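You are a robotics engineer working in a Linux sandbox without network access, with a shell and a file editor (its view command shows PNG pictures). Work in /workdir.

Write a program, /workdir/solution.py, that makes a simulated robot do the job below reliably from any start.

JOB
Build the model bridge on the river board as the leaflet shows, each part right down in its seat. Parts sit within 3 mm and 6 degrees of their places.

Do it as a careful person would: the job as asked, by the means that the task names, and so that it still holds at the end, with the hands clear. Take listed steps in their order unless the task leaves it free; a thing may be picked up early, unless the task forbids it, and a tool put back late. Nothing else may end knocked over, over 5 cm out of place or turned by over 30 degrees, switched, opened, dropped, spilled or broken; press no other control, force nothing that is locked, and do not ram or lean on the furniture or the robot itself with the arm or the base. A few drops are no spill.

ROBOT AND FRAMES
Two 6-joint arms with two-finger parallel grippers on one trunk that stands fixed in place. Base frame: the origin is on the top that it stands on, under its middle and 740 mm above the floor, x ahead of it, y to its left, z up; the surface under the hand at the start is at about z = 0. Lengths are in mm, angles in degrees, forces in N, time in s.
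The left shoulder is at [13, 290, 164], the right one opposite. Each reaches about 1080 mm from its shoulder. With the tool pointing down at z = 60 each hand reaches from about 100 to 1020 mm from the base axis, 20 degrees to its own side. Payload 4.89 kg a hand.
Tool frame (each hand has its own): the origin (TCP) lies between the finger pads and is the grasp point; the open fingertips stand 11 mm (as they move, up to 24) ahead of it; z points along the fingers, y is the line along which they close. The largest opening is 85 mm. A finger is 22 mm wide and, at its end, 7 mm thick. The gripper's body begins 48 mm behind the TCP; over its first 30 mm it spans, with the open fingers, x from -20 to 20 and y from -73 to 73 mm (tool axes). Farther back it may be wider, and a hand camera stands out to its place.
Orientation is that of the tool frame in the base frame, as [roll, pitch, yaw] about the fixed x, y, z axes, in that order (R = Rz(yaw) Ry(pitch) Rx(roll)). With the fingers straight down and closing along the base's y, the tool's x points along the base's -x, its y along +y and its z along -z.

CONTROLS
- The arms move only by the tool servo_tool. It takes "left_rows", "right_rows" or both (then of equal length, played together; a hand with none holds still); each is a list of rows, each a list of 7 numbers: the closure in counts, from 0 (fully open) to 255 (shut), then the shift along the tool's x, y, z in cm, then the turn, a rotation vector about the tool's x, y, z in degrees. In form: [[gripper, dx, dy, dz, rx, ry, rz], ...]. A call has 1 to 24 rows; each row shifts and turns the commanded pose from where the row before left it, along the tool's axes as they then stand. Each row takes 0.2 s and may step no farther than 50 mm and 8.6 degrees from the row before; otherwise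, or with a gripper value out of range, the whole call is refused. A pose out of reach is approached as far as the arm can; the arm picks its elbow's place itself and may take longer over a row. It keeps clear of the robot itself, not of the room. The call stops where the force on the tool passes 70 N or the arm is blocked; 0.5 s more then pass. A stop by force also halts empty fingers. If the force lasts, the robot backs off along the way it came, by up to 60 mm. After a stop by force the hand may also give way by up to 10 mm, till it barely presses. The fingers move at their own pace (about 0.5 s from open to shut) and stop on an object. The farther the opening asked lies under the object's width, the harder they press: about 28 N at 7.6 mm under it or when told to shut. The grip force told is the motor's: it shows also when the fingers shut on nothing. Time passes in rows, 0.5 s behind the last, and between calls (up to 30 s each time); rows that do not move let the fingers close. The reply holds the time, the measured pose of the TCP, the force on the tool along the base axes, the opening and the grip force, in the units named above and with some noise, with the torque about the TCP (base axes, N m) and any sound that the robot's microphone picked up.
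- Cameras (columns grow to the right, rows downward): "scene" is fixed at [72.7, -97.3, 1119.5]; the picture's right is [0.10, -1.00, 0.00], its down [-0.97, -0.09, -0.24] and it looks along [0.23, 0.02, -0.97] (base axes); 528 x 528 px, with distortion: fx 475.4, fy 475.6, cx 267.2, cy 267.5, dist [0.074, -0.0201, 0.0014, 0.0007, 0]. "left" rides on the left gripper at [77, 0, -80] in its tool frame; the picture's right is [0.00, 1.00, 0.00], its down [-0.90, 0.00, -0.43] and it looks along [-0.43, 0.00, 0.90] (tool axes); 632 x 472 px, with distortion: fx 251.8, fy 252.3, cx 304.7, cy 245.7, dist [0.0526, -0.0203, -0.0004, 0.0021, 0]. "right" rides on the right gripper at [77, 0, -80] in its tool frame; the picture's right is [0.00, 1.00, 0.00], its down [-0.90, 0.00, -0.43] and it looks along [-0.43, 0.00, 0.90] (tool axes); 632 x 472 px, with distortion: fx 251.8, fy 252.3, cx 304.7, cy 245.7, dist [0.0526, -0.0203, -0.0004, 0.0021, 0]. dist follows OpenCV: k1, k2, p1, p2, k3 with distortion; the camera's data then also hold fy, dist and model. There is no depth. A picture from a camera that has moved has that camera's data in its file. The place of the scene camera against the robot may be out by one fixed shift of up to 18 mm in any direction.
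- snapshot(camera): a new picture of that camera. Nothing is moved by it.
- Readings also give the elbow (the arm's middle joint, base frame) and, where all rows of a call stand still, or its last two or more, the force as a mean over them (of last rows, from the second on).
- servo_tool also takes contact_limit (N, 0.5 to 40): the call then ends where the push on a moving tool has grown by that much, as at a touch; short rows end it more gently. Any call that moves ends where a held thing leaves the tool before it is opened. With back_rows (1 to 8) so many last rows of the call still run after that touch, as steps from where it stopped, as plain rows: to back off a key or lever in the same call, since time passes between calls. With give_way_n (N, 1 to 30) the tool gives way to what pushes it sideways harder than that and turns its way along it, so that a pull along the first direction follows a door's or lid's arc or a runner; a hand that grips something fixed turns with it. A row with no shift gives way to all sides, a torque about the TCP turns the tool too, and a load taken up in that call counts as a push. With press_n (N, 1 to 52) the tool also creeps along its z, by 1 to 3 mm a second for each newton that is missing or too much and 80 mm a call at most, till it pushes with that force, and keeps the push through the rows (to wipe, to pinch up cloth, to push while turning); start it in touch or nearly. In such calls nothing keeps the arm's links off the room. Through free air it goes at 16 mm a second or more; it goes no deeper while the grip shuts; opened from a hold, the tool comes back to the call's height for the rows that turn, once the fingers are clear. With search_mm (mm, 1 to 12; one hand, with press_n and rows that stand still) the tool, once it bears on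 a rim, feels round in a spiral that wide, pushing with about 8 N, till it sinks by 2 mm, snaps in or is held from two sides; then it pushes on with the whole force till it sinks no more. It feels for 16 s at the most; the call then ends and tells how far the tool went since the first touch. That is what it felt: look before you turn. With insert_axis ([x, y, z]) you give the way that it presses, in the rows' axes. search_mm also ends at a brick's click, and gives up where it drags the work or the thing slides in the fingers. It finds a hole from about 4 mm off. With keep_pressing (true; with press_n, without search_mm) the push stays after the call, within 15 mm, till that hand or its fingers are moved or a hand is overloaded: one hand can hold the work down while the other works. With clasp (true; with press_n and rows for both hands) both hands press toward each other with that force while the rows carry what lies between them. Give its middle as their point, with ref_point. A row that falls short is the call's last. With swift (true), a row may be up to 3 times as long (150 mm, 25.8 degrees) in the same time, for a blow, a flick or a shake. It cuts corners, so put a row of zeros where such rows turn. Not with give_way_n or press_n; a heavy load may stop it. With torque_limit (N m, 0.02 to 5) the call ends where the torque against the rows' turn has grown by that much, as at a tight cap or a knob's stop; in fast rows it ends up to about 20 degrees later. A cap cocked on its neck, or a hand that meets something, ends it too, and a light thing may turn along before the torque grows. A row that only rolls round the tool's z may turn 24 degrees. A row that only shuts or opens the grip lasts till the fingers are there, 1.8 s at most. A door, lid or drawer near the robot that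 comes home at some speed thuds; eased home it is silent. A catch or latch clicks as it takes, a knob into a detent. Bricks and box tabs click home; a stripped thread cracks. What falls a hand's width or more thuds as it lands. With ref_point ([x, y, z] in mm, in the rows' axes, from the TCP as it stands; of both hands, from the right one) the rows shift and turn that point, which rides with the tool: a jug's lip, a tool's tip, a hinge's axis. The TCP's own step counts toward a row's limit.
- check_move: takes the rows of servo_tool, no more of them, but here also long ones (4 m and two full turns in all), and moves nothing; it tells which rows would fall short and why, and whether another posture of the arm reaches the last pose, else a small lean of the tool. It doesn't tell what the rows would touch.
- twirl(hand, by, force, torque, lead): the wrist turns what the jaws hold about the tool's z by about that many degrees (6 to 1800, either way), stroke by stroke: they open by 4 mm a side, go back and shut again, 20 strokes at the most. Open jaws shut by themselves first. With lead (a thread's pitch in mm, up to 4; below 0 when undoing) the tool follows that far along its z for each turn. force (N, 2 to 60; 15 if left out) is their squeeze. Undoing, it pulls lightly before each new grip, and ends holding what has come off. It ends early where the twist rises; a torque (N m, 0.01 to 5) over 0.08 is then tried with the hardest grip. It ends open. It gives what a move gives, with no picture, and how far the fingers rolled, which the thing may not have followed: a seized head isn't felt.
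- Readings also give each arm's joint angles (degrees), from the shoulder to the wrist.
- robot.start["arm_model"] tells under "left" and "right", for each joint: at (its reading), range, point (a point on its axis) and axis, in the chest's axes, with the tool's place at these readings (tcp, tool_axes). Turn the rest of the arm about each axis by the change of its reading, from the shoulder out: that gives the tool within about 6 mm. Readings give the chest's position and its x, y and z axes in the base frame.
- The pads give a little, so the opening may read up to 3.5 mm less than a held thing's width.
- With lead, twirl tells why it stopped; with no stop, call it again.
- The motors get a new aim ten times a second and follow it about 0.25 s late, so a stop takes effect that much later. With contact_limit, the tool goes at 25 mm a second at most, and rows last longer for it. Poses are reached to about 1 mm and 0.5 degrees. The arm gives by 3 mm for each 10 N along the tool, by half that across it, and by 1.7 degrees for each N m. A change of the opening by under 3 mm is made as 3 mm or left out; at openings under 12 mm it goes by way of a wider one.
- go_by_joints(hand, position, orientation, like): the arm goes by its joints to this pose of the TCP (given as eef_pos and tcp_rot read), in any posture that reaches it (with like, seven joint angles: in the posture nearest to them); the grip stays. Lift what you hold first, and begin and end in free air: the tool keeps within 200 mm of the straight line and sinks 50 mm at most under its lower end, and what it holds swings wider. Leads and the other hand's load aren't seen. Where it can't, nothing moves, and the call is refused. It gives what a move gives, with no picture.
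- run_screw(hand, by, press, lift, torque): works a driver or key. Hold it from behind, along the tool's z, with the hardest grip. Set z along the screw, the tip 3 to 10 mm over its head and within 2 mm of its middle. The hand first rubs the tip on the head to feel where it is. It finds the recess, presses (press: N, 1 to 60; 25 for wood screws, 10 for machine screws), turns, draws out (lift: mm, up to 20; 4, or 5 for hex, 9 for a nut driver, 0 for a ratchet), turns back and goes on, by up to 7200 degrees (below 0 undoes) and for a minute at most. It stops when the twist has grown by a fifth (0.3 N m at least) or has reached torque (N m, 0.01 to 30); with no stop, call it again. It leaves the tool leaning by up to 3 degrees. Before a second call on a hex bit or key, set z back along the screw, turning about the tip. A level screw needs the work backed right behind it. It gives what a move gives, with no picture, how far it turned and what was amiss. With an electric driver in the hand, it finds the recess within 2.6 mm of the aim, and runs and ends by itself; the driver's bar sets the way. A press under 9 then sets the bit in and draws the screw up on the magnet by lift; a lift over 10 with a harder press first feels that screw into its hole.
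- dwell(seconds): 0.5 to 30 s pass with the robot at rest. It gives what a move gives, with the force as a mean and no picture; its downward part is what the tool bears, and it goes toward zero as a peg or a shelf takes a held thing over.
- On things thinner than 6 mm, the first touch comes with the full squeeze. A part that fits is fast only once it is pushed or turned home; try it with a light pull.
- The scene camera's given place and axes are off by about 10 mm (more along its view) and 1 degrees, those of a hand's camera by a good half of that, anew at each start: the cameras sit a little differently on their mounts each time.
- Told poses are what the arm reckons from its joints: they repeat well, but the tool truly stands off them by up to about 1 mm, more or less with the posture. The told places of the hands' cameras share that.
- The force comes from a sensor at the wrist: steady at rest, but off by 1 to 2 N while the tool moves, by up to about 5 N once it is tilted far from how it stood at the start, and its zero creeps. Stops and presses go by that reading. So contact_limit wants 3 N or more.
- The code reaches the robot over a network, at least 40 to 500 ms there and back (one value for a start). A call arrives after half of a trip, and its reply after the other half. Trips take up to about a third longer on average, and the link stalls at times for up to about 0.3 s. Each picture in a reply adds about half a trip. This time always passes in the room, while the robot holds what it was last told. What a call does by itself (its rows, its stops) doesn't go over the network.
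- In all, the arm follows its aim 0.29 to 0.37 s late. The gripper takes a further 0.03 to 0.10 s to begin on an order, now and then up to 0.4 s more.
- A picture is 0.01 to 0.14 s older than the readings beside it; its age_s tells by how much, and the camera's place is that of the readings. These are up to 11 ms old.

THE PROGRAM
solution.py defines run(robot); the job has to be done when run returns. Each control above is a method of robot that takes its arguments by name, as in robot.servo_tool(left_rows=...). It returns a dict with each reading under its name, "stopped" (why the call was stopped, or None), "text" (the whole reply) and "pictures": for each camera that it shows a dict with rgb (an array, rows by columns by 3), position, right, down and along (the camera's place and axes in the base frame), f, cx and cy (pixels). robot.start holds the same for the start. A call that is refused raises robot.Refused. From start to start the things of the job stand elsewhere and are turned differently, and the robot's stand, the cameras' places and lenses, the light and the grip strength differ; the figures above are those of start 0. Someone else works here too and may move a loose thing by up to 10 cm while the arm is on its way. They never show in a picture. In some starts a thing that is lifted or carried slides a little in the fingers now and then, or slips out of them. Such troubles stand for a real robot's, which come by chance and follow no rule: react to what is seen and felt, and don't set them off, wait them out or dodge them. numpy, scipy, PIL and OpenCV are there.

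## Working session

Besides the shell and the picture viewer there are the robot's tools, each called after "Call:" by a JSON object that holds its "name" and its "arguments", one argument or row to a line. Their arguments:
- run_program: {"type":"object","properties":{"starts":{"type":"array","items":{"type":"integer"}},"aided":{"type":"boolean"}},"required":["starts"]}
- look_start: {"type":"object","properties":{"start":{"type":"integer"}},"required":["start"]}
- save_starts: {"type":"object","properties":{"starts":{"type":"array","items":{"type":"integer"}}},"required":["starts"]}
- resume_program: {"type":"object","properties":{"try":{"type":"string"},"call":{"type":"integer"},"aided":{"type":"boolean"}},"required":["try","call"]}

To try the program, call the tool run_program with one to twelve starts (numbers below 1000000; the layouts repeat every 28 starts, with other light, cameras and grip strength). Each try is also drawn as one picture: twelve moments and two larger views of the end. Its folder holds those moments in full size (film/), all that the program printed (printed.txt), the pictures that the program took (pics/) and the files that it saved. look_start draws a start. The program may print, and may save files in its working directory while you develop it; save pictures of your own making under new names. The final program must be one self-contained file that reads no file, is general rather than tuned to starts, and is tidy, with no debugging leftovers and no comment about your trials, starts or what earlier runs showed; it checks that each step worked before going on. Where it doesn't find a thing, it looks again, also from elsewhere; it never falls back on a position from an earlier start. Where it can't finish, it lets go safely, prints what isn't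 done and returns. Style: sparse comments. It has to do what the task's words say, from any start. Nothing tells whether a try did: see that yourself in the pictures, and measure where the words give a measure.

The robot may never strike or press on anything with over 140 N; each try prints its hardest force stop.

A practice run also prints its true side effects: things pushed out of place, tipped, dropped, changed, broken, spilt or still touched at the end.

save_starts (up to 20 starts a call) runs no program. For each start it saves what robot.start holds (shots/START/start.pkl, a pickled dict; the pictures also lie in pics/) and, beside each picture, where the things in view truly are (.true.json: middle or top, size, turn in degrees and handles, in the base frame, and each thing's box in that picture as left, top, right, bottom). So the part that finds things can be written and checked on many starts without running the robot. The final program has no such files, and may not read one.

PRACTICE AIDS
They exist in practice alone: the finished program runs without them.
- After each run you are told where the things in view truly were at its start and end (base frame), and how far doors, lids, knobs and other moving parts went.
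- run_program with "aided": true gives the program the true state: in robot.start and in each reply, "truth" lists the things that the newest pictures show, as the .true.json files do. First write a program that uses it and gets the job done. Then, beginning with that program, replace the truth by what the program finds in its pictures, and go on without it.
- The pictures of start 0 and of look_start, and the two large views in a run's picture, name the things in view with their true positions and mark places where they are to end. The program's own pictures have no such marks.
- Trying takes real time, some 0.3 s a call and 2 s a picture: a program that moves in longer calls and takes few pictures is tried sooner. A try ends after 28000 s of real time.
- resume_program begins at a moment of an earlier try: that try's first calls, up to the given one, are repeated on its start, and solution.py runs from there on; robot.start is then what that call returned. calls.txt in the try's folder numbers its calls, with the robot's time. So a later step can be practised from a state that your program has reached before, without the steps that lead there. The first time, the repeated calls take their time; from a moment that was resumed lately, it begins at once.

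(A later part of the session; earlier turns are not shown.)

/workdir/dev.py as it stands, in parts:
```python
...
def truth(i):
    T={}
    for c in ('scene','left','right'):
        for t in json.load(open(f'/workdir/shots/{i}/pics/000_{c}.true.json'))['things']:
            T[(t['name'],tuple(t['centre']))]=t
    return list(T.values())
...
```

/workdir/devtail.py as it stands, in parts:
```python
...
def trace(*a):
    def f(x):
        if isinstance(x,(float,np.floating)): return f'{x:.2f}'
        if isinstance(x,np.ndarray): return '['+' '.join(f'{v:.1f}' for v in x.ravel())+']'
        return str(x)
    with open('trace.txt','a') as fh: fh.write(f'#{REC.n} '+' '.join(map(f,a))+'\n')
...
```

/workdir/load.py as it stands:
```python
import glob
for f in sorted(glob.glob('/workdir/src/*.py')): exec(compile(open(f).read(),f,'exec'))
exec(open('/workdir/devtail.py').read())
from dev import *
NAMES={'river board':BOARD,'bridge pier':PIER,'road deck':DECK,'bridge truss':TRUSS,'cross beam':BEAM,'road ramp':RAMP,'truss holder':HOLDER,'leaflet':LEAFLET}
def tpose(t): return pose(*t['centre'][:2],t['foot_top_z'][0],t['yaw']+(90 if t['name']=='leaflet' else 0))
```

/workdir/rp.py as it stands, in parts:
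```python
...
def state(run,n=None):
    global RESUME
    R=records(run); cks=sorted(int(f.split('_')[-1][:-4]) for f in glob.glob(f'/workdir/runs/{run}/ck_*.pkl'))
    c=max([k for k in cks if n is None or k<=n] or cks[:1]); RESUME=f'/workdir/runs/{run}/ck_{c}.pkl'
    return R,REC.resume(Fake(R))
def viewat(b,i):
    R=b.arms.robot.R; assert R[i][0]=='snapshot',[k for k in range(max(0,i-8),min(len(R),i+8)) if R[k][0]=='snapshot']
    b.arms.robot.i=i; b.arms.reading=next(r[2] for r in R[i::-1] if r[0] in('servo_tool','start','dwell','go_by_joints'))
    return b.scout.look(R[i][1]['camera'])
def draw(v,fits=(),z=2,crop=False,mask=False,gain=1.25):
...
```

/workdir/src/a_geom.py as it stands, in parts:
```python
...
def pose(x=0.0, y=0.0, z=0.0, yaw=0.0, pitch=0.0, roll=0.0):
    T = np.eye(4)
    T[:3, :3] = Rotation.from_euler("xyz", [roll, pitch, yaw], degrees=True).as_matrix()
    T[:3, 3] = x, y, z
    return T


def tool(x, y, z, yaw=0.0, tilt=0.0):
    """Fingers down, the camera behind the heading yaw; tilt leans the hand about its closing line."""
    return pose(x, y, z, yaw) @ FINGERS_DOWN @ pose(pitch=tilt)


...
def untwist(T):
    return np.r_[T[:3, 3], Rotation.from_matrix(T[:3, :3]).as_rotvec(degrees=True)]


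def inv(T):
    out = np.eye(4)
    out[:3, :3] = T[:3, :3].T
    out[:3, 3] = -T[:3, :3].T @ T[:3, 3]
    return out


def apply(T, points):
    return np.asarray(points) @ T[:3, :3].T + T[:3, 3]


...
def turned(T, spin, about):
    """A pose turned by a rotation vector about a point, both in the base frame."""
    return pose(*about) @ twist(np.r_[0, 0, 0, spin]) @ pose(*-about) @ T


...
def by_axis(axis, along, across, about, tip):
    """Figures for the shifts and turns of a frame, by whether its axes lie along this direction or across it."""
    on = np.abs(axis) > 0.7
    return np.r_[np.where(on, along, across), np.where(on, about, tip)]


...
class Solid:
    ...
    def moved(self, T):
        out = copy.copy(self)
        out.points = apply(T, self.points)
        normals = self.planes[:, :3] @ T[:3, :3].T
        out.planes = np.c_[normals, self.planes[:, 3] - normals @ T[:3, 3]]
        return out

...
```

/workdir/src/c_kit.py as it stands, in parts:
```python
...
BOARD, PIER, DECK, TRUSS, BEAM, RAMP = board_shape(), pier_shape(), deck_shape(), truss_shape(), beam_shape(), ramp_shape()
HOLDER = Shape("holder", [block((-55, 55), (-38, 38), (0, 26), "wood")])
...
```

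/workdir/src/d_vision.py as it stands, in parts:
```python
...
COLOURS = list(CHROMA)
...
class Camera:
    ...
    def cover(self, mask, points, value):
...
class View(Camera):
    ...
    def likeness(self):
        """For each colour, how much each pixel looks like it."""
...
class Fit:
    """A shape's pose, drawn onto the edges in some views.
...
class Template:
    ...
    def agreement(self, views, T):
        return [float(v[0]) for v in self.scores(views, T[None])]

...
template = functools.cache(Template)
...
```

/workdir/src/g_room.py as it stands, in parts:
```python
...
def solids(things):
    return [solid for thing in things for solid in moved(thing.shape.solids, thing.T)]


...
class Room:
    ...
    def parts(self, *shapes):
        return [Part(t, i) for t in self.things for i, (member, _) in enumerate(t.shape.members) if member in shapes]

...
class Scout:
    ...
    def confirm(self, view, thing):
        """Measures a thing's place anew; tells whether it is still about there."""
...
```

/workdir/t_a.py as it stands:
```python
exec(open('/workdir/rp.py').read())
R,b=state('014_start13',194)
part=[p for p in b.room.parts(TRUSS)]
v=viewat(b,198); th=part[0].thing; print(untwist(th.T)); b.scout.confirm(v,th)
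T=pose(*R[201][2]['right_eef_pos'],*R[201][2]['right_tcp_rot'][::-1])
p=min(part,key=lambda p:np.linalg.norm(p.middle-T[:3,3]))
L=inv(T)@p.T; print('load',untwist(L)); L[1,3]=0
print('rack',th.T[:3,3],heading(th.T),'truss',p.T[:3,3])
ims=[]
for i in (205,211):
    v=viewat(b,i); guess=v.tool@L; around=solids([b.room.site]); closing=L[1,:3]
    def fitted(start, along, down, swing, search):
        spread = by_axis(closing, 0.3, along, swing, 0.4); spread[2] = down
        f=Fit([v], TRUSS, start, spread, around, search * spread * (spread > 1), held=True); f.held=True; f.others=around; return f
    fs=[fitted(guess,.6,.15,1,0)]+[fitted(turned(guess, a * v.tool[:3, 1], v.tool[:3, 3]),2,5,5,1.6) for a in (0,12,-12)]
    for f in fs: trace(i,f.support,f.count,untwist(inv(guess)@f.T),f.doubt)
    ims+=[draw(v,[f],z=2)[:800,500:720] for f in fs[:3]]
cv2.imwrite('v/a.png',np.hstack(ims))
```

View /workdir/v/a.png

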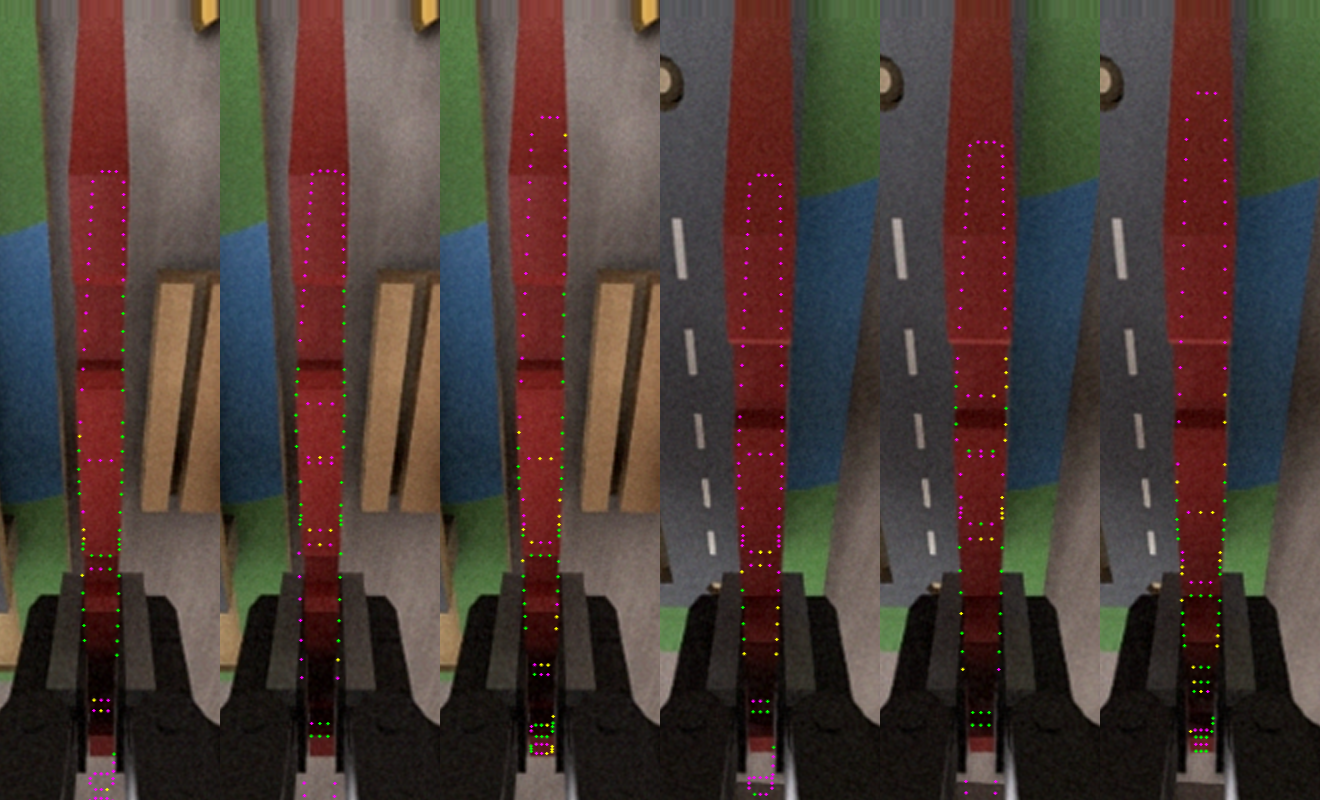

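```bash
cd /workdir && export OMP_NUM_THREADS=1 OPENBLAS_NUM_THREADS=1 && cat >> t_a.py <<'E'
for t in truth(13):
    if 'truss' in t['name']: print(t['name'],t['centre'],t['yaw'])
ims=[]
for i in (205,211):
    v=viewat(b,i); guess=v.tool@L; around=solids([b.room.site]); closing=L[1,:3]
    res=[]
    for a in range(-40,41,5):
        for dx in (0,):
            f=fitted(turned(guess@pose(x=dx), a * v.tool[:3, 1], v.tool[:3, 3]),2,5,3,1.6); res.append((f.support,a,f))
    for s,a,f in sorted(res,key=lambda r:-r[0])[:4]:
        tc=apply(inv(f.T),v.tool[:3,3]); trace(i,a,s,f.count,untwist(inv(guess)@f.T),tc, apply(inv(guess),v.tool[:3,3]))
    ims+=[draw(v,[f],z=2)[:800,500:720] for s,a,f in sorted(res,key=lambda r:-r[0])[:2]]
cv2.imwrite('v/a.png',np.hstack(ims))
E
python t_a.py | tail -12
```

```text
211 0.22 116 [-4.8 -0.1 12.9 -0.1 14.3 -0. ] [0.3 0.2 0.1 0.2 0.2 0.1]
bridge truss [351.0, -386.0, 48.0] -87.0
bridge truss [395.0, -383.0, 48.0] -87.0
truss holder [373.0, -385.0, 13.0] -87.0
205 10 0.55 107 [10.3 -0.9 -7.2 -1.1 -7.8 -0.4] [ 2.6 -0.4 77.5] [ 2.5  0.1 70. ]
205 35 0.51 49 [ 52.5  -0.1 -10.   -0.1 -55.7  -0. ] [37.8  0.1 86.4] [ 2.5  0.1 70. ]
205 15 0.50 96 [ 18.6  -0.5  -8.7  -0.8 -19.   -0.7] [10.4 -0.4 79.6] [ 2.5  0.1 70. ]
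205 30 0.49 49 [ 49.   -0.1 -11.8  -0.1 -54.1  -0. ] [38.9  0.  85.6] [ 2.5  0.1 70. ]
211 15 0.47 94 [ 16.4  -0.1  -1.3  -0.3 -13.1  -0.5] [ 2.6 -0.3 72.6] [ 2.5  0.1 70. ]
211 -40 0.43 64 [-37.5   0.4  21.9  -1.1  37.   -2.2] [ 3.1 -0.6 62.5] [ 2.5  0.1 70. ]
211 40 0.42 49 [ 58.3  -0.3   0.7  -0.6 -69.1  -0.4] [44.8 -0.4 76.9] [ 2.5  0.1 70. ]
211 -35 0.39 70 [-32.9   0.5  21.4  -1.   34.5  -2. ] [ 1.6 -0.6 60. ] [ 2.5  0.1 70. ]
```

View /workdir/v/a.png

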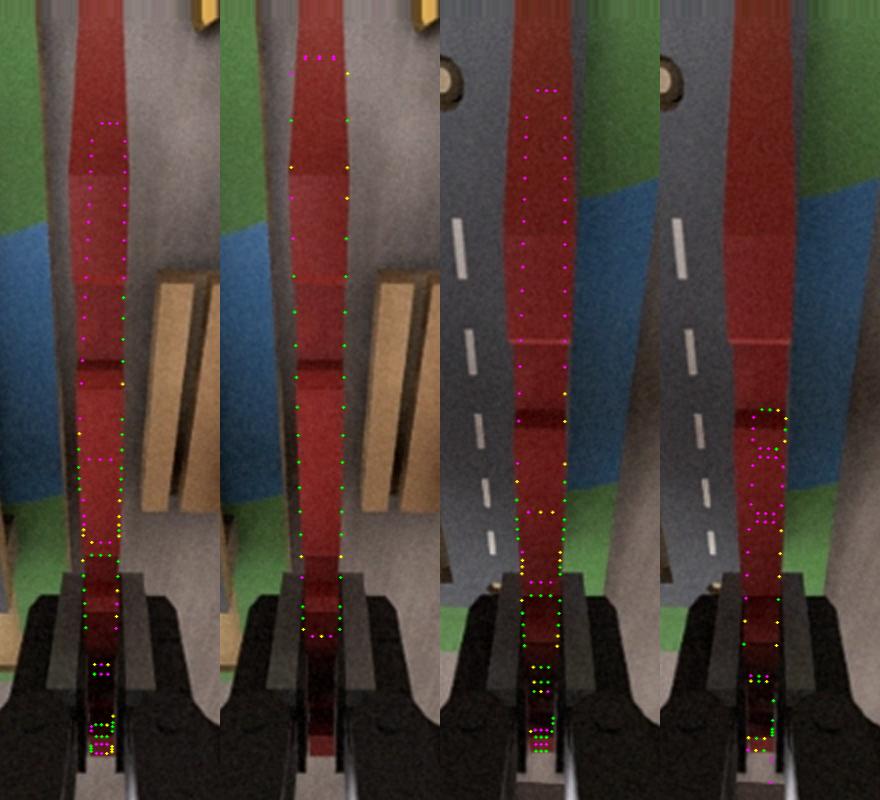

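```bash
cd /workdir && export OMP_NUM_THREADS=1 OPENBLAS_NUM_THREADS=1 && sed -i '/^for t in truth/,$d' t_a.py && sed -i 's/^    for f in fs: trace.*//' t_a.py && cat >> t_a.py <<'E'
ims=[]
for i in (205,211):
    v=viewat(b,i); guess=v.tool@L; around=solids([b.room.site]); closing=L[1,:3]
    red=(v.likeness[COLOURS.index('red')]>0.5)&(v.free>0); red[:,:250]=0; red[:,350:]=0
    free=v.free>0
    res=[]; t0=time.time()
    for dx in range(-45,46,3):
      for dz in range(-12,13,3):
        for a in range(-40,41,4):
            T=turned(guess@pose(x=dx,z=dz), a * v.tool[:3, 1], v.tool[:3, 3])
            m=np.zeros(red.shape,np.uint8)
            for s in TRUSS.solids[:-1]: v.cover(m,apply(T,s.points),1)
            res.append((((m[:,250:350]>0)&free[:,250:350]^red[:,250:350]).sum(),dx,dz,a,T))
    res.sort(key=lambda r:r[0]); print(time.time()-t0,red.sum())
    fs=[]
    for r in res[:12]:
        f=fitted(r[4],2,2,2,1.0); fs.append(f)
        trace(r[:4],f.support,f.count,untwist(inv(guess)@f.T),apply(inv(f.T),v.tool[:3,3]))
    fs.sort(key=lambda f:-f.support)
    ims+=[draw(v,[f],z=2)[:800,500:720] for f in fs[:2]]
cv2.imwrite('v/a.png',np.hstack(ims))
E
python t_a.py | tail -26
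```

```text
2.6217024326324463 6270
(np.int64(297), 30, -3, 0) 0.77 100 [32.2  0.2 -0.3  0.  -0.6 -0.1] [-29.   -0.   70.6]
(np.int64(317), 33, 0, -4) 0.75 92 [30.6  0.2 -1.5  0.   2.8 -0.1] [-31.5  -0.   70. ]
(np.int64(358), 30, -6, 0) 0.73 98 [34.1  0.1 -3.1 -0.  -1.5 -0.1] [-29.8  -0.1  73.9]
(np.int64(363), 33, -3, -4) 0.75 96 [30.5  0.2 -1.6  0.   2.8 -0.1] [-31.5  -0.   70.1]
(np.int64(379), 33, -6, 0) 0.70 98 [33.8  0.1 -5.8 -0.  -0.5 -0.1] [-30.6  -0.1  76.1]
(np.int64(380), 30, 0, -4) 0.72 96 [30.5  0.2 -1.6  0.   2.9 -0.1] [-31.5  -0.   70.1]
(np.int64(401), 30, -9, 4) 0.70 98 [36.8  0.1 -7.8 -0.1 -3.  -0.2] [-30.2  -0.2  79.5]
(np.int64(402), 33, 3, -4) 0.70 94 [29.8  0.1  2.3  0.   4.3 -0.1] [-32.3   0.   65.4]
(np.int64(404), 36, 3, -8) 0.62 94 [30.1  0.2  0.3  0.1  5.  -0.1] [-33.5  -0.   67. ]
(np.int64(414), 30, 3, -4) 0.70 100 [30.4  0.2  3.   0.1  1.5 -0.1] [-29.7   0.   66.2]
(np.int64(423), 33, 3, -8) 0.53 98 [27.5  0.1  0.9 -0.   7.2 -0.1] [-33.5  -0.   65.4]
(np.int64(424), 30, -12, 4) 0.70 98 [36.8  0.1 -7.8 -0.1 -3.  -0.2] [-30.2  -0.2  79.5]
2.7690467834472656 7296
(np.int64(624), 27, 0, 8) 0.75 93 [38.1 -0.   5.6 -0.1 -7.5 -0.3] [-26.9  -0.1  68.5]
(np.int64(637), 30, 3, 4) 0.71 93 [37.6 -0.1  4.5 -0.1 -5.8 -0.3] [-28.3  -0.1  68.7]
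(np.int64(640), 27, 3, 4) 0.60 95 [36.1 -0.   9.2 -0.1 -5.3 -0.3] [-27.8  -0.1  63.7]
(np.int64(642), 27, -3, 8) 0.73 91 [40.8 -0.1  4.2 -0.2 -9.5 -0.3] [-26.9  -0.1  71.3]
(np.int64(666), 30, -3, 8) 0.73 91 [40.9 -0.1  4.2 -0.2 -9.6 -0.3] [-26.9  -0.1  71.2]
(np.int64(675), 30, 6, 0) 0.64 93 [35.4 -0.   8.9 -0.1 -2.9 -0.3] [-29.8  -0.1  62.6]
(np.int64(697), 27, -6, 12) 0.69 91 [ 42.4  -0.2   3.3  -0.2 -10.8  -0.3] [-26.8  -0.1  73. ]
(np.int64(698), 30, 0, 4) 0.71 93 [37.5 -0.1  4.4 -0.1 -5.8 -0.3] [-28.2  -0.1  68.8]
(np.int64(741), 27, 0, 4) 0.75 93 [37.9 -0.   5.5 -0.1 -7.4 -0.3] [-26.8  -0.1  68.6]
(np.int64(748), 27, -9, 12) 0.65 91 [ 44.3  -0.2  -0.6  -0.2 -12.8  -0.3] [-25.1  -0.2  78.1]
(np.int64(751), 27, 9, 0) 0.51 102 [34.2  0.  11.5 -0.  -3.6 -0.3] [-28.   -0.1  60.4]
(np.int64(755), 30, 9, 0) 0.55 101 [33.8  0.1 10.9 -0.  -1.2 -0.3] [-30.1  -0.1  59.8]
```

View /workdir/v/a.png

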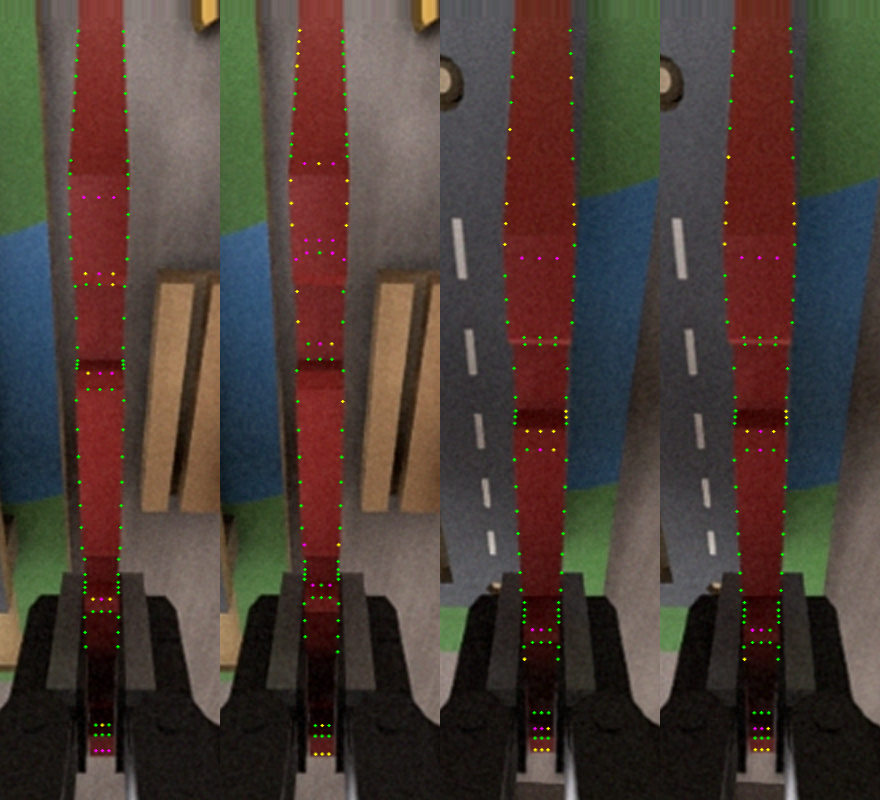

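```bash
cd /workdir && export OMP_NUM_THREADS=1 OPENBLAS_NUM_THREADS=1 && cat > t_a.py <<'E'
exec(open('/workdir/rp.py').read())
R,b=state('014_start13',194)
th=b.room.parts(TRUSS)[0].thing
for i,r in enumerate(R[:230]):
    if r[0]=='snapshot' and i>30:
        v=viewat(b,i); out=[]
        for p in b.room.parts(TRUSS):
            col,seen=template(TRUSS).agreement([v],p.T)
            if seen>0.5 and np.linalg.norm(v.T[:3,3]-p.middle)<500:
                f=Fit([v],TRUSS,p.T,(30,3,1,1,1,2),moved(HOLDER.solids,th.T),(45,3,0,0,0,0))
                f=Fit([v],TRUSS,f.T,(5,3,1,1,1,2),moved(HOLDER.solids,th.T),(4,3,0,0,0,0))
                out+=[p.index,f.support,untwist(inv(p.T)@f.T)[:3],'|']
        if out: trace(i,r[1]['camera'],R[i-1][2].get('t'),*out)
E
python t_a.py; ls runs/014_start13; grep -n "move\|CHECK" runs/014_start13/trace.txt | head -30
```

```text
31 right 42.80 1 0.46 [ 0.5 -1.5 -0.9] | 2 0.58 [ 0.8 -0.4  2.5] |
34 right 47.30 1 0.71 [0.8 1.5 2.8] | 2 0.71 [0.8 0.1 0.3] |
37 right 51.80 1 0.44 [0.1 1.4 1.6] | 2 0.61 [0.1 4.2 2.6] |
40 right 55.50 1 0.60 [ 1.  -0.3  0.5] | 2 0.68 [0.6 1.  0.3] |
121 left 208.50 1 0.34 [-10.7   1.4   1.1] | 2 0.49 [1.  1.7 1.7] |
124 left 212.60 1 0.30 [-12.    3.4   2.2] |
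130 left 223.10 1 0.31 [-11.9   2.7   2.5] | 2 0.58 [0.9 0.9 0.9] |
198 right 398.20 1 0.53 [-9.  -0.9 -0.2] | 2 0.64 [ 1.5 -0.   0.5] |
205 right 408.30 1 0.23 [-1.7 -2.9  0.4] | 2 0.56 [ 1.3 -0.4  0.1] |
211 right 418.00 1 0.12 [ 1.9 -5.5  0.4] | 2 0.64 [ 1.  -0.5  0.3] |
219 right 433.00 1 0.11 [-0.  -2.8  1.8] | 2 0.65 [ 0.9 -0.8  0.6] |
227 left 446.30 1 0.12 [-0.  -5.5 -0.6] | 2 0.74 [ 0.9 -0.1  2.2] |
calls.txt
ck_0.pkl
ck_107.pkl
ck_130.pkl
ck_137.pkl
ck_151.pkl
ck_164.pkl
ck_178.pkl
ck_194.pkl
ck_219.pkl
ck_247.pkl
ck_265.pkl
ck_269.pkl
ck_273.pkl
ck_277.pkl
ck_281.pkl
ck_285.pkl
ck_289.pkl
ck_293.pkl
ck_40.pkl
ck_62.pkl
film
film.png
pics
printed.txt
rec.pkl
solution.py
trace.txt
1:#0 CHECKPOINT
25:#40 CHECKPOINT
27:#40 move pier left 2.31 [342.1 -62.7 36.7] 122.18 0.12 44 to [230.8 -294.7 14.0] True
38:#62 CHECKPOINT
40:#62 move pier right 3.62 [458.3 -158.0 37.9] 66.51 20.85 44 to [244.1 -470.4 14.4] True
61:#107 CHECKPOINT
63:#107 move deck left 3.75 [218.3 49.5 21.6] 172.24 0.02 78 to [238.3 -382.2 47.7] True
76:#130 CHECKPOINT
79:#130 move ramp right 7.08 [447.5 -791.5 33.7] 149.58 0.99 64 to [360.0 -120.0 0.0] False
82:#137 CHECKPOINT
85:#137 move ramp right 6.81 [388.1 -735.5 34.5] 147.69 0.11 64 to [200.0 -80.0 0.0] False
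89:#151 CHECKPOINT
92:#151 move beam right 5.96 [364.4 -631.7 27.2] 226.56 0.13 30 to [440.0 -520.0 0.0] False
96:#164 CHECKPOINT
99:#164 move ramp right 6.72 [158.4 -737.4 32.9] 150.65 0.28 64 to [360.0 -120.0 0.0] False
103:#178 CHECKPOINT
106:#178 move beam right 6.56 [289.1 -807.1 28.0] 136.00 0.16 30 to [440.0 -200.0 0.0] False
110:#194 CHECKPOINT
112:#194 move truss right 1.84 [350.9 -384.5 81.9] 273.13 9.98 26 to [260.0 -381.5 53.3] True
127:#219 CHECKPOINT
129:#219 move truss left 5.54 [393.4 -359.1 82.7] 93.16 10.32 26 to [216.6 -384.5 53.1] True
145:#247 CHECKPOINT
148:#265 CHECKPOINT
150:#269 CHECKPOINT
152:#273 CHECKPOINT
154:#277 CHECKPOINT
156:#281 CHECKPOINT
158:#285 CHECKPOINT
160:#289 CHECKPOINT
162:#293 CHECKPOINT
```

```bash
cd /workdir && export OMP_NUM_THREADS=1 OPENBLAS_NUM_THREADS=1 && sed -n 25,76p runs/014_start13/trace.txt && cat > t_a.py <<'E'
exec(open('/workdir/rp.py').read())
R,b=state('014_start13',194)
th=b.room.parts(TRUSS)[0].thing
for i,r in enumerate(R[:131]):
    if r[0]=='snapshot' and i>39:
        v=viewat(b,i); out=[]
        p=b.room.parts(TRUSS)[0]
        col,seen=template(TRUSS).agreement([v],p.T)
        if seen>0.3:
            for dx in (0,31):
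                f=Fit([v],TRUSS,p.T@pose(dx),(3,3,1,1,1,2),moved(HOLDER.solids,th.T),(4,3,0,0,0,0))
                out+=[f.support,template(TRUSS).agreement([v],f.T)[0],'|']
        trace(i,r[1]['camera'],seen,*out)
E
python t_a.py
```

```text
#40 CHECKPOINT
#40   chart pier left 2.31 True True 21
#40 move pier left 2.31 [342.1 -62.7 36.7] 122.18 0.12 44 to [230.8 -294.7 14.0] True
#45 confirm pier 0.67 0.93 1.00 154 [-0.2 -0.8 -0.4 -0.6 -0.1 -0.2]
#48 took False 24.00 [0.5 -0.5 0.3 0.1 0.0 0.1] [-0.5 -0.5 0.1]
#53  held 159 0.57 [-0.0 -0.4 0.1 -0.2 0.3 -0.2] 0.58 [-0.0 -0.5 0.2 -0.2 0.3 -0.2]
#53  site 201 0.84 [0.1 0.5 0.3 -0.0 0.1 -0.0]
#56  held 159 0.64 [0.0 -0.3 0.2 0.1 0.0 -0.1] 0.65 [0.1 -0.6 0.6 0.1 -0.0 -0.1]
#56  site 384 0.82 [0.0 -0.1 0.2 0.1 0.1 -0.0]
#58  down [0.1 -0.4 0.9 -0.0 -0.2 -0.2] [-0.7 -0.3 0.7] True
#59  press [-0.2 -0.5 0.6 -0.5 -0.1 -0.3] [0.4 -0.9 7.3] False
#62  site 410 0.68 [-0.3 0.2 -0.0 -0.2 -0.2 -0.1]
#62 SEATED pier 158 0.70 [0.1 -0.8 1.3 -1.1 0.1 0.1] 0.69 [0.4 -1.9 2.8 -1.8 -0.4 0.1] 100.90
#62 CHECKPOINT
#62   chart pier right 3.62 True True 38
#62 move pier right 3.62 [458.3 -158.0 37.9] 66.51 20.85 44 to [244.1 -470.4 14.4] True
#68 confirm pier 0.72 0.89 1.00 125 [1.0 -0.7 0.4 -1.0 -0.3 -0.1]
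#71 took False 24.00 [0.2 0.2 0.6 -0.2 0.0 -0.1] [0.4 -0.4 -1.5]
#75  held 112 0.52 [-0.2 0.1 0.1 2.3 0.2 -0.1] 0.59 [-0.2 -5.1 4.9 -15.4 -0.2 -0.3]
#75  site 407 0.74 [0.4 -0.8 -0.9 -0.1 0.1 0.1]
#79  felt [0.2 -0.0 10.8 0.0 0.2 0.0] [-1.6 -2.1 4.2]
#82  held 59 0.28 [-0.3 0.8 -0.1 -0.8 -0.3 -0.0] 0.67 [-0.0 -5.9 7.3 -13.9 0.0 0.1]
#82  site 572 0.74 [0.0 -0.1 0.1 -0.0 -0.0 0.0]
#84  down [-0.4 -0.5 10.5 -0.0 -0.1 -0.0] [-2.3 1.0 -3.2] True
#85  press [-0.3 -0.4 10.1 0.1 -0.1 -0.0] [-3.6 1.8 9.0] False
#89  felt [0.8 -0.3 10.3 0.2 -0.2 0.0] [-1.7 -2.0 3.7]
#92  held 55 0.39 [0.1 -0.7 -0.0 1.2 0.1 -0.1] 0.69 [0.0 4.4 9.2 9.1 -0.0 -0.2]
#92  site 577 0.74 [-0.1 0.0 -0.0 0.0 -0.0 -0.0]
#94  down [-0.3 0.2 6.5 -0.2 0.1 -0.3] [-1.8 0.5 -1.5] True
#95  press [-0.3 -0.1 6.3 -0.1 0.0 -0.3] [-1.1 2.3 8.4] False
#99  felt [0.1 0.3 6.6 -0.1 0.2 0.3] [-2.2 -2.0 4.2]
#103  down [-0.3 -0.1 -0.2 0.2 -0.2 -0.3] [-2.0 2.0 -1.8] True
#104  press [-0.4 -0.3 -0.6 0.2 -0.2 -0.2] [-1.2 3.7 8.5] False
#107  site 423 0.71 [0.0 -0.1 0.2 0.2 0.0 0.0]
#107   still pier 167 0.72 [-0.1 0.6 0.1 0.5 -0.0 0.3] 0.71 [-0.7 0.7 0.8 0.7 -0.1 0.5] 177.20
#107 SEATED pier 104 0.93 [-0.1 -0.2 0.0 0.0 -0.1 -0.1] 0.93 [-0.1 -0.5 0.0 -0.5 -0.2 -0.1] 177.20
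#107 CHECKPOINT
#107   chart deck left 3.75 True True 16
#107 move deck left 3.75 [218.3 49.5 21.6] 172.24 0.02 78 to [238.3 -382.2 47.7] True
#113 confirm deck 0.84 0.76 0.93 314 [0.4 -0.3 0.1 -0.0 0.1 0.1]
#116 took False 58.10 [-0.3 -0.1 -0.8 -0.2 -0.1 0.1] [-0.5 -0.2 0.3]
#121  held 285 0.79 [-0.1 -0.1 -0.0 0.0 0.1 -0.0] 0.79 [-0.1 -0.1 -0.0 0.0 0.1 -0.0]
#121  site 108 0.68 [-0.4 0.6 0.3 -0.1 -0.1 -0.0]
#121  bearers 71 0.61 [0.1 -0.4 0.4 -0.1 0.0 -0.2]
#124  held 283 0.76 [-0.0 -0.0 0.1 -0.1 0.1 0.0] 0.76 [-0.0 -0.0 0.1 -0.1 0.2 0.0]
#124  site 164 0.75 [-0.0 0.2 -0.2 0.1 -0.1 -0.1]
#124  bearers 71 0.59 [0.1 -0.4 0.4 -0.1 0.0 -0.1]
#126  down [-0.6 -0.3 0.4 -0.0 0.3 -0.1] [1.0 0.1 1.8] False
#127  press [-0.7 -0.3 0.4 -0.0 0.3 -0.1] [2.5 0.5 7.2] False
#130  site 451 0.82 [-0.5 -0.1 0.7 0.3 0.1 -0.0]
#130 SEATED deck 314 0.82 [0.0 -0.2 -0.0 -0.4 0.2 -0.1] 0.82 [-0.0 -0.2 -0.0 -0.6 0.2 -0.1] 223.10
#130 CHECKPOINT
40 right 0.86 0.61 0.57 | 0.20 0.21 |
45 left 0.00
53 left 0.14
56 left 0.00
62 left 0.29
68 right 0.04
75 right 0.14
82 right 0.00
92 right 0.00
107 right 0.00
113 left 0.00
121 left 0.81 0.12 0.02 | 0.46 0.31 |
124 left 0.71 0.17 0.28 | 0.58 0.60 |
130 left 1.00 0.17 0.26 | 0.57 0.56 |
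```

```bash
cd /workdir && export OMP_NUM_THREADS=1 OPENBLAS_NUM_THREADS=1 && cat > t_a.py <<'E'
exec(open('/workdir/rp.py').read())
R,b=state('014_start13',62)
for i in range(62,105):
    r=R[i]
    if r[0]=='servo_tool':
        h='right' if 'right_rows' in r[1] else 'left'
        print(i,h[0],len(r[1][h+'_rows']),[k for k in r[1] if 'rows' not in k][:1],r[2]['t'],r[2][h+'_eef_pos'],r[2][h+'_tcp_rot'],r[2][h+'_wrist_force'],r[2][h+'_finger_gap'],(r[2]['stopped'] or '')[:20], 'SOUND' if 'sound' in r[2]['text'] else '')
ims=[draw(viewat(b,i),z=1.5)[300:620,270:640] for i in (75,82,92)]
cv2.imwrite('v/a.png',np.hstack(ims))
E
python t_a.py
```

```text
64 l 24 [] 107.8 [431.9, 425.0, 357.5] [-179.9, 0.2, 174.6] [-0.4, -0.8, 0.4] 32.1  
65 l 4 [] 109.5 [450.2, 490.6, 378.5] [-179.8, 0.3, -169.6] [-0.6, -0.5, -0.2] 32.1  
67 r 12 [] 113.0 [458.0, -158.4, 97.5] [-179.5, -21.0, -113.7] [-0.3, 0.0, -1.7] 44.3  
69 r 1 [] 114.6 [457.9, -158.3, 90.6] [-179.7, -19.8, -113.6] [-0.4, -0.8, -2.0] 44.3  
70 r 11 ['contact_limit'] 118.0 [458.0, -157.4, 38.8] [-179.7, -19.8, -113.6] [0.5, 0.1, -1.4] 44.3  
71 r 2 [] 119.5 [457.9, -157.4, 38.9] [-179.8, -19.8, -113.6] [0.6, -0.5, -1.3] 24.0  
72 r 3 [] 121.0 [457.6, -157.7, 62.2] [-179.8, -19.8, -113.6] [0.5, -0.2, -3.1] 24.0  
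74 r 17 [] 125.6 [244.5, -414.2, 94.3] [179.9, -19.9, -175.6] [0.3, -0.9, -1.9] 24.0  
76 r 2 [] 127.5 [253.9, -467.9, 82.6] [-179.4, -35.3, -175.5] [-0.4, -1.4, -3.1] 24.0  
77 r 4 [] 129.2 [251.3, -438.7, 64.5] [-179.4, -35.3, -175.5] [0.0, -2.1, -3.5] 24.0  
78 r 10 ['contact_limit'] 130.6 [251.2, -438.6, 63.1] [-179.4, -35.3, -175.5] [-0.3, -2.5, -1.9] 24.0 stopped in row 3 (ri 
79 r 4 ['press_n'] 132.3 [251.5, -438.7, 63.0] [-179.5, -35.3, -175.4] [-1.6, -2.0, 5.0] 24.0  
80 r 2 [] 133.6 [251.8, -438.9, 70.8] [-179.9, -35.6, -175.3] [-1.1, -2.6, -2.2] 24.0  
81 r 9 ['contact_limit'] 136.4 [254.4, -468.5, 69.9] [-179.9, -35.6, -175.3] [-1.2, -1.6, -3.2] 24.0  
83 r 2 [] 138.3 [257.0, -469.2, 58.5] [180.0, -49.1, -175.3] [-1.5, -3.4, -1.9] 24.0  
84 r 6 ['contact_limit'] 139.5 [257.2, -469.2, 58.5] [180.0, -49.1, -175.2] [-0.8, -2.4, -3.2] 24.0 stopped in row 3 (ri 
85 r 4 ['press_n'] 141.3 [257.1, -469.0, 58.1] [-179.9, -49.2, -175.3] [-1.8, -3.9, 11.5] 24.0  
86 r 3 [] 142.8 [256.8, -468.5, 64.4] [179.9, -49.1, -175.2] [-0.8, -2.2, -4.8] 24.0  
87 r 4 [] 144.5 [253.9, -437.8, 65.3] [180.0, -49.1, -175.2] [-0.8, -2.3, -5.2] 24.0  
88 r 11 ['contact_limit'] 145.9 [254.3, -438.1, 64.3] [179.9, -49.1, -175.2] [-1.0, -2.4, -3.8] 24.0 stopped in row 3 (ri 
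89 r 4 ['press_n'] 147.6 [254.6, -438.1, 64.2] [179.9, -49.3, -175.1] [-1.5, -1.9, 4.1] 24.0  
90 r 2 [] 148.9 [253.7, -439.2, 71.1] [179.9, -49.1, -175.2] [-0.6, -2.1, -4.8] 24.0  
91 r 9 ['contact_limit'] 151.7 [256.4, -468.9, 70.7] [-179.6, -48.8, -175.6] [-0.6, -1.7, -4.7] 24.0  
93 r 2 [] 153.5 [255.1, -468.9, 60.3] [-179.6, -39.8, -175.6] [-0.1, -2.2, -3.2] 24.0  
94 r 6 ['contact_limit'] 155.0 [255.0, -469.1, 57.7] [-179.6, -39.8, -175.6] [-0.4, -1.8, -1.5] 24.0 stopped in row 4 (ri 
95 r 4 ['press_n'] 156.7 [255.4, -469.2, 57.5] [-179.7, -39.9, -175.5] [-2.3, -1.1, 9.4] 24.0  
96 r 3 [] 158.2 [254.8, -468.9, 64.5] [-179.6, -39.8, -175.6] [-0.3, -1.9, -3.8] 24.0  
97 r 4 [] 159.9 [252.1, -438.8, 69.2] [-179.5, -39.8, -175.1] [-0.6, -2.1, -4.0] 24.0  
98 r 10 ['contact_limit'] 161.7 [252.2, -438.6, 63.8] [-179.5, -39.8, -175.1] [-1.0, -2.1, -2.5] 24.0 stopped in row 5 (ri 
99 r 4 ['press_n'] 163.4 [252.5, -438.7, 63.7] [-179.5, -39.9, -175.0] [-2.5, -1.9, 4.8] 24.0  
100 r 2 [] 164.8 [252.4, -438.7, 70.6] [180.0, -40.2, -175.3] [-0.9, -2.0, -3.9] 24.0  
101 r 9 ['contact_limit'] 167.5 [255.7, -469.1, 70.0] [180.0, -40.2, -175.3] [-0.7, -1.0, -3.3] 24.0  
102 r 1 [] 168.6 [257.2, -469.1, 66.8] [180.0, -40.2, -175.3] [-0.6, -2.1, -3.2] 24.0  
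103 r 6 ['contact_limit'] 170.8 [257.1, -469.2, 57.5] [180.0, -40.2, -175.3] [-1.8, -2.2, -1.8] 24.0 stopped in row 6 (ri 
104 r 4 ['press_n'] 172.5 [257.3, -469.3, 57.1] [180.0, -40.2, -175.2] [-3.6, -1.3, 9.8] 24.0  
```

View /workdir/v/a.png

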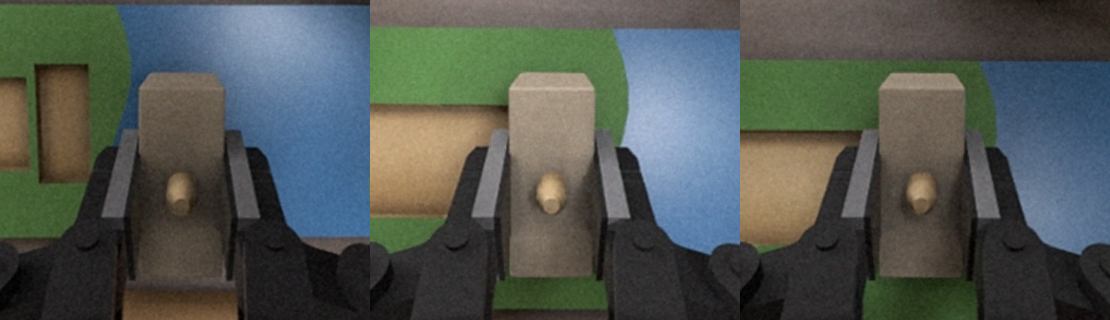

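```bash
cd /workdir && export OMP_NUM_THREADS=1 OPENBLAS_NUM_THREADS=1 && sed -n 1,60p src/b_arm.py | grep -n "def fingertip" -A8; cat > t_a.py <<'E'
exec(open('/workdir/rp.py').read())
R,b=state('014_start13',62)
p=b.room.parts(PIER)[0]; v=viewat(b,68); b.scout.confirm(v,p.thing)
T=pose(*R[71][2]['right_eef_pos'],*R[71][2]['right_tcp_rot'][::-1])
L=inv(T)@p.T; L[1,3]=0; trace('load',untwist(L))
for i in (75,82):
    v=viewat(b,i); guess=v.tool@L; around=solids([b.room.site]); closing=L[1,:3]
    def fitted(start, along, down, swing, search):
        spread = by_axis(closing, 0.3, along, swing, 0.4); spread[2] = down
        f=Fit([v], PIER, start, spread, around, search * spread * (spread > 1), held=True); f.held=True; f.others=around; return f
    t0=time.time()
    for a in range(-35,36,5):
        f=fitted(turned(guess, a * v.tool[:3, 1], v.tool[:3, 3]),4,5,1,1.6)
        f=fitted(f.T,2,3,3,0)
        trace(i,a,f.support,f.count,untwist(inv(guess)@f.T),apply(inv(f.T),v.tool[:3,3])-apply(inv(guess),v.tool[:3,3]),f.doubt)
    print(time.time()-t0)
E
python t_a.py
```

```text
confirm pier 0.72 0.89 1.00 125 [ 1.  -0.7  0.4 -1.  -0.3 -0.1]
load [ -8.5   0.   38.2 116.4 116.3  20.3]
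75 -35 0.44 82 [  0.1 -12.6   6.  -33.9  -0.6  -1.4] [ 0.4 -6.9 -7.4] [0.2 0.5 0.5 0.7 0.3 0.2]
75 -30 0.57 84 [ -0.4 -11.    7.3 -29.3  -0.4  -0.6] [ 0.6 -5.1 -8.4] [0.2 0.8 0.6 1.6 0.3 0.2]
75 -25 0.60 64 [ -0.1  -6.2   4.7 -17.6  -0.1  -0.3] [ 0.2 -4.2 -6. ] [0.2 0.6 0.5 1.3 0.3 0.2]
75 -20 0.56 83 [ -0.2  -6.6   6.9 -18.9  -0.2  -0.6] [ 0.3 -3.9 -8.1] [0.2 0.6 0.4 1.4 0.3 0.1]
75 -15 0.58 84 [ -0.1  -4.8   5.  -15.   -0.1  -0.2] [ 0.1 -3.9 -6.2] [0.2 0.6 0.5 1.1 0.3 0.1]
75 -10 0.52 76 [-0.  -0.9  2.3 -7.5 -0.3 -0.7] [ 0.3 -3.8 -3.2] [0.2 0.5 0.7 0.8 0.3 0.2]
75 -5 0.52 103 [-0.1 -0.2  3.6 -6.6  1.1  0.9] [-0.7 -3.8 -4.4] [0.2 0.1 0.3 0.1 0.3 0.1]
75 0 0.54 112 [-0.3  0.3  0.8  2.3  0.6 -0.1] [-0.   1.3 -0.6] [0.2 0.1 0.2 0.1 0.3 0.1]
75 5 0.54 112 [-0.5  0.2  0.9  2.2  1.  -0.1] [-0.1  1.2 -0.7] [0.2 0.1 0.2 0.1 0.2 0.1]
75 10 0.55 111 [-0.1  0.2  0.4  2.3  0.4  0.1] [-0.1  1.4 -0.2] [0.2 0.1 0.2 0.1 0.2 0.1]
75 15 0.40 138 [-0.3  3.7 -0.2  7.8  0.6  0.1] [-0.2  1.6  1. ] [0.1 0.2 0.3 0.3 0.2 0.1]
75 20 0.30 157 [-0.7  9.9 -4.7 21.9  1.  -0.4] [-0.   7.4  7.2] [0.2 0.4 0.3 0.3 0.2 0.1]
75 25 0.30 157 [-0.4 10.7 -4.5 23.1  0.6 -0.3] [-0.   7.5  7.2] [0.2 0.4 0.3 0.2 0.2 0.2]
75 30 0.25 174 [ 0.5 20.9  9.5 28.1 -0.5  1.3] [-0.5 -4.1 -0.7] [0.2 0.3 0.2 0.2 0.2 0.2]
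75 35 0.24 170 [ 0.4 27.9 14.4 36.1  0.6  0.1] [-0.8 -7.2  0.4] [0.1 0.2 0.2 0.1 0.2 0.2]
0.4635481834411621
82 -35 0.41 73 [  0.1 -14.8  11.3 -30.5   0.    0.1] [ -0.1  -0.4 -10.1] [0.2 0.7 0.6 1.4 0.3 0.2]
82 -30 0.48 84 [ -0.2 -13.5   9.7 -26.5  -0.3  -0.2] [ 0.3 -0.4 -9. ] [0.2 0.5 0.5 1.1 0.3 0.1]
82 -25 0.72 61 [ -0.2  -5.3   0.1 -14.6   0.1  -0.2] [ 0.2 -4.4 -1.2] [0.2 0.8 0.5 1.6 0.3 0.2]
82 -20 0.69 67 [  0.1  -3.5   1.1 -11.6   0.1   0.4] [-0.2 -4.1 -2.1] [0.2 0.6 0.7 0.9 0.3 0.2]
82 -15 0.70 67 [  0.1  -2.3   1.9 -10.    0.1   0.5] [-0.3 -4.  -2.9] [0.2 0.5 0.6 0.9 0.3 0.2]
82 -10 0.70 66 [ 0.2 -1.8  2.4 -9.3  0.   0.4] [-0.2 -4.  -3.4] [0.2 0.5 0.6 0.9 0.3 0.2]
82 -5 0.68 111 [-0.1  0.1  0.2  2.1  0.1 -0.3] [ 0.1  1.3 -0. ] [0.2 0.1 0.2 0.1 0.2 0.1]
82 0 0.68 112 [-0.1  0.2  0.3  2.2  0.1 -0.2] [ 0.   1.3 -0.1] [0.2 0.1 0.2 0.1 0.2 0.1]
82 5 0.68 112 [-0.1  0.2  0.4  2.2  0.2 -0.2] [ 0.   1.3 -0.2] [0.2 0.1 0.2 0.1 0.2 0.1]
82 10 0.68 112 [-0.2  0.2  0.3  2.3  0.3 -0.3] [ 0.   1.4 -0.1] [0.2 0.1 0.2 0.1 0.2 0.1]
82 15 0.37 154 [-0.1  2.7 -3.1  8.8  0.  -0.3] [0.1 3.9 3.8] [0.2 0.3 0.4 0.5 0.2 0.2]
82 20 0.33 158 [ 0.   8.1 -4.4 18.7 -0.1 -0.4] [0.1 6.4 6.4] [0.2 0.5 0.4 0.7 0.2 0.1]
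82 25 0.33 158 [ 0.1 10.5 -4.9 23.5 -0.2 -0.4] [0.1 8.2 7.5] [0.2 0.7 0.3 0.8 0.2 0.2]
82 30 0.19 157 [-0.  13.4 -2.8 20.8  0.2 -0.1] [-0.1  2.6  6.6] [0.2 0.5 0.3 0.5 0.2 0.2]
82 35 0.30 153 [-0.  14.8 -4.1 31.8 -0.  -0.6] [ 0.1 10.8  8.2] [0.2 0.6 0.3 0.6 0.2 0.2]
0.4331662654876709
```

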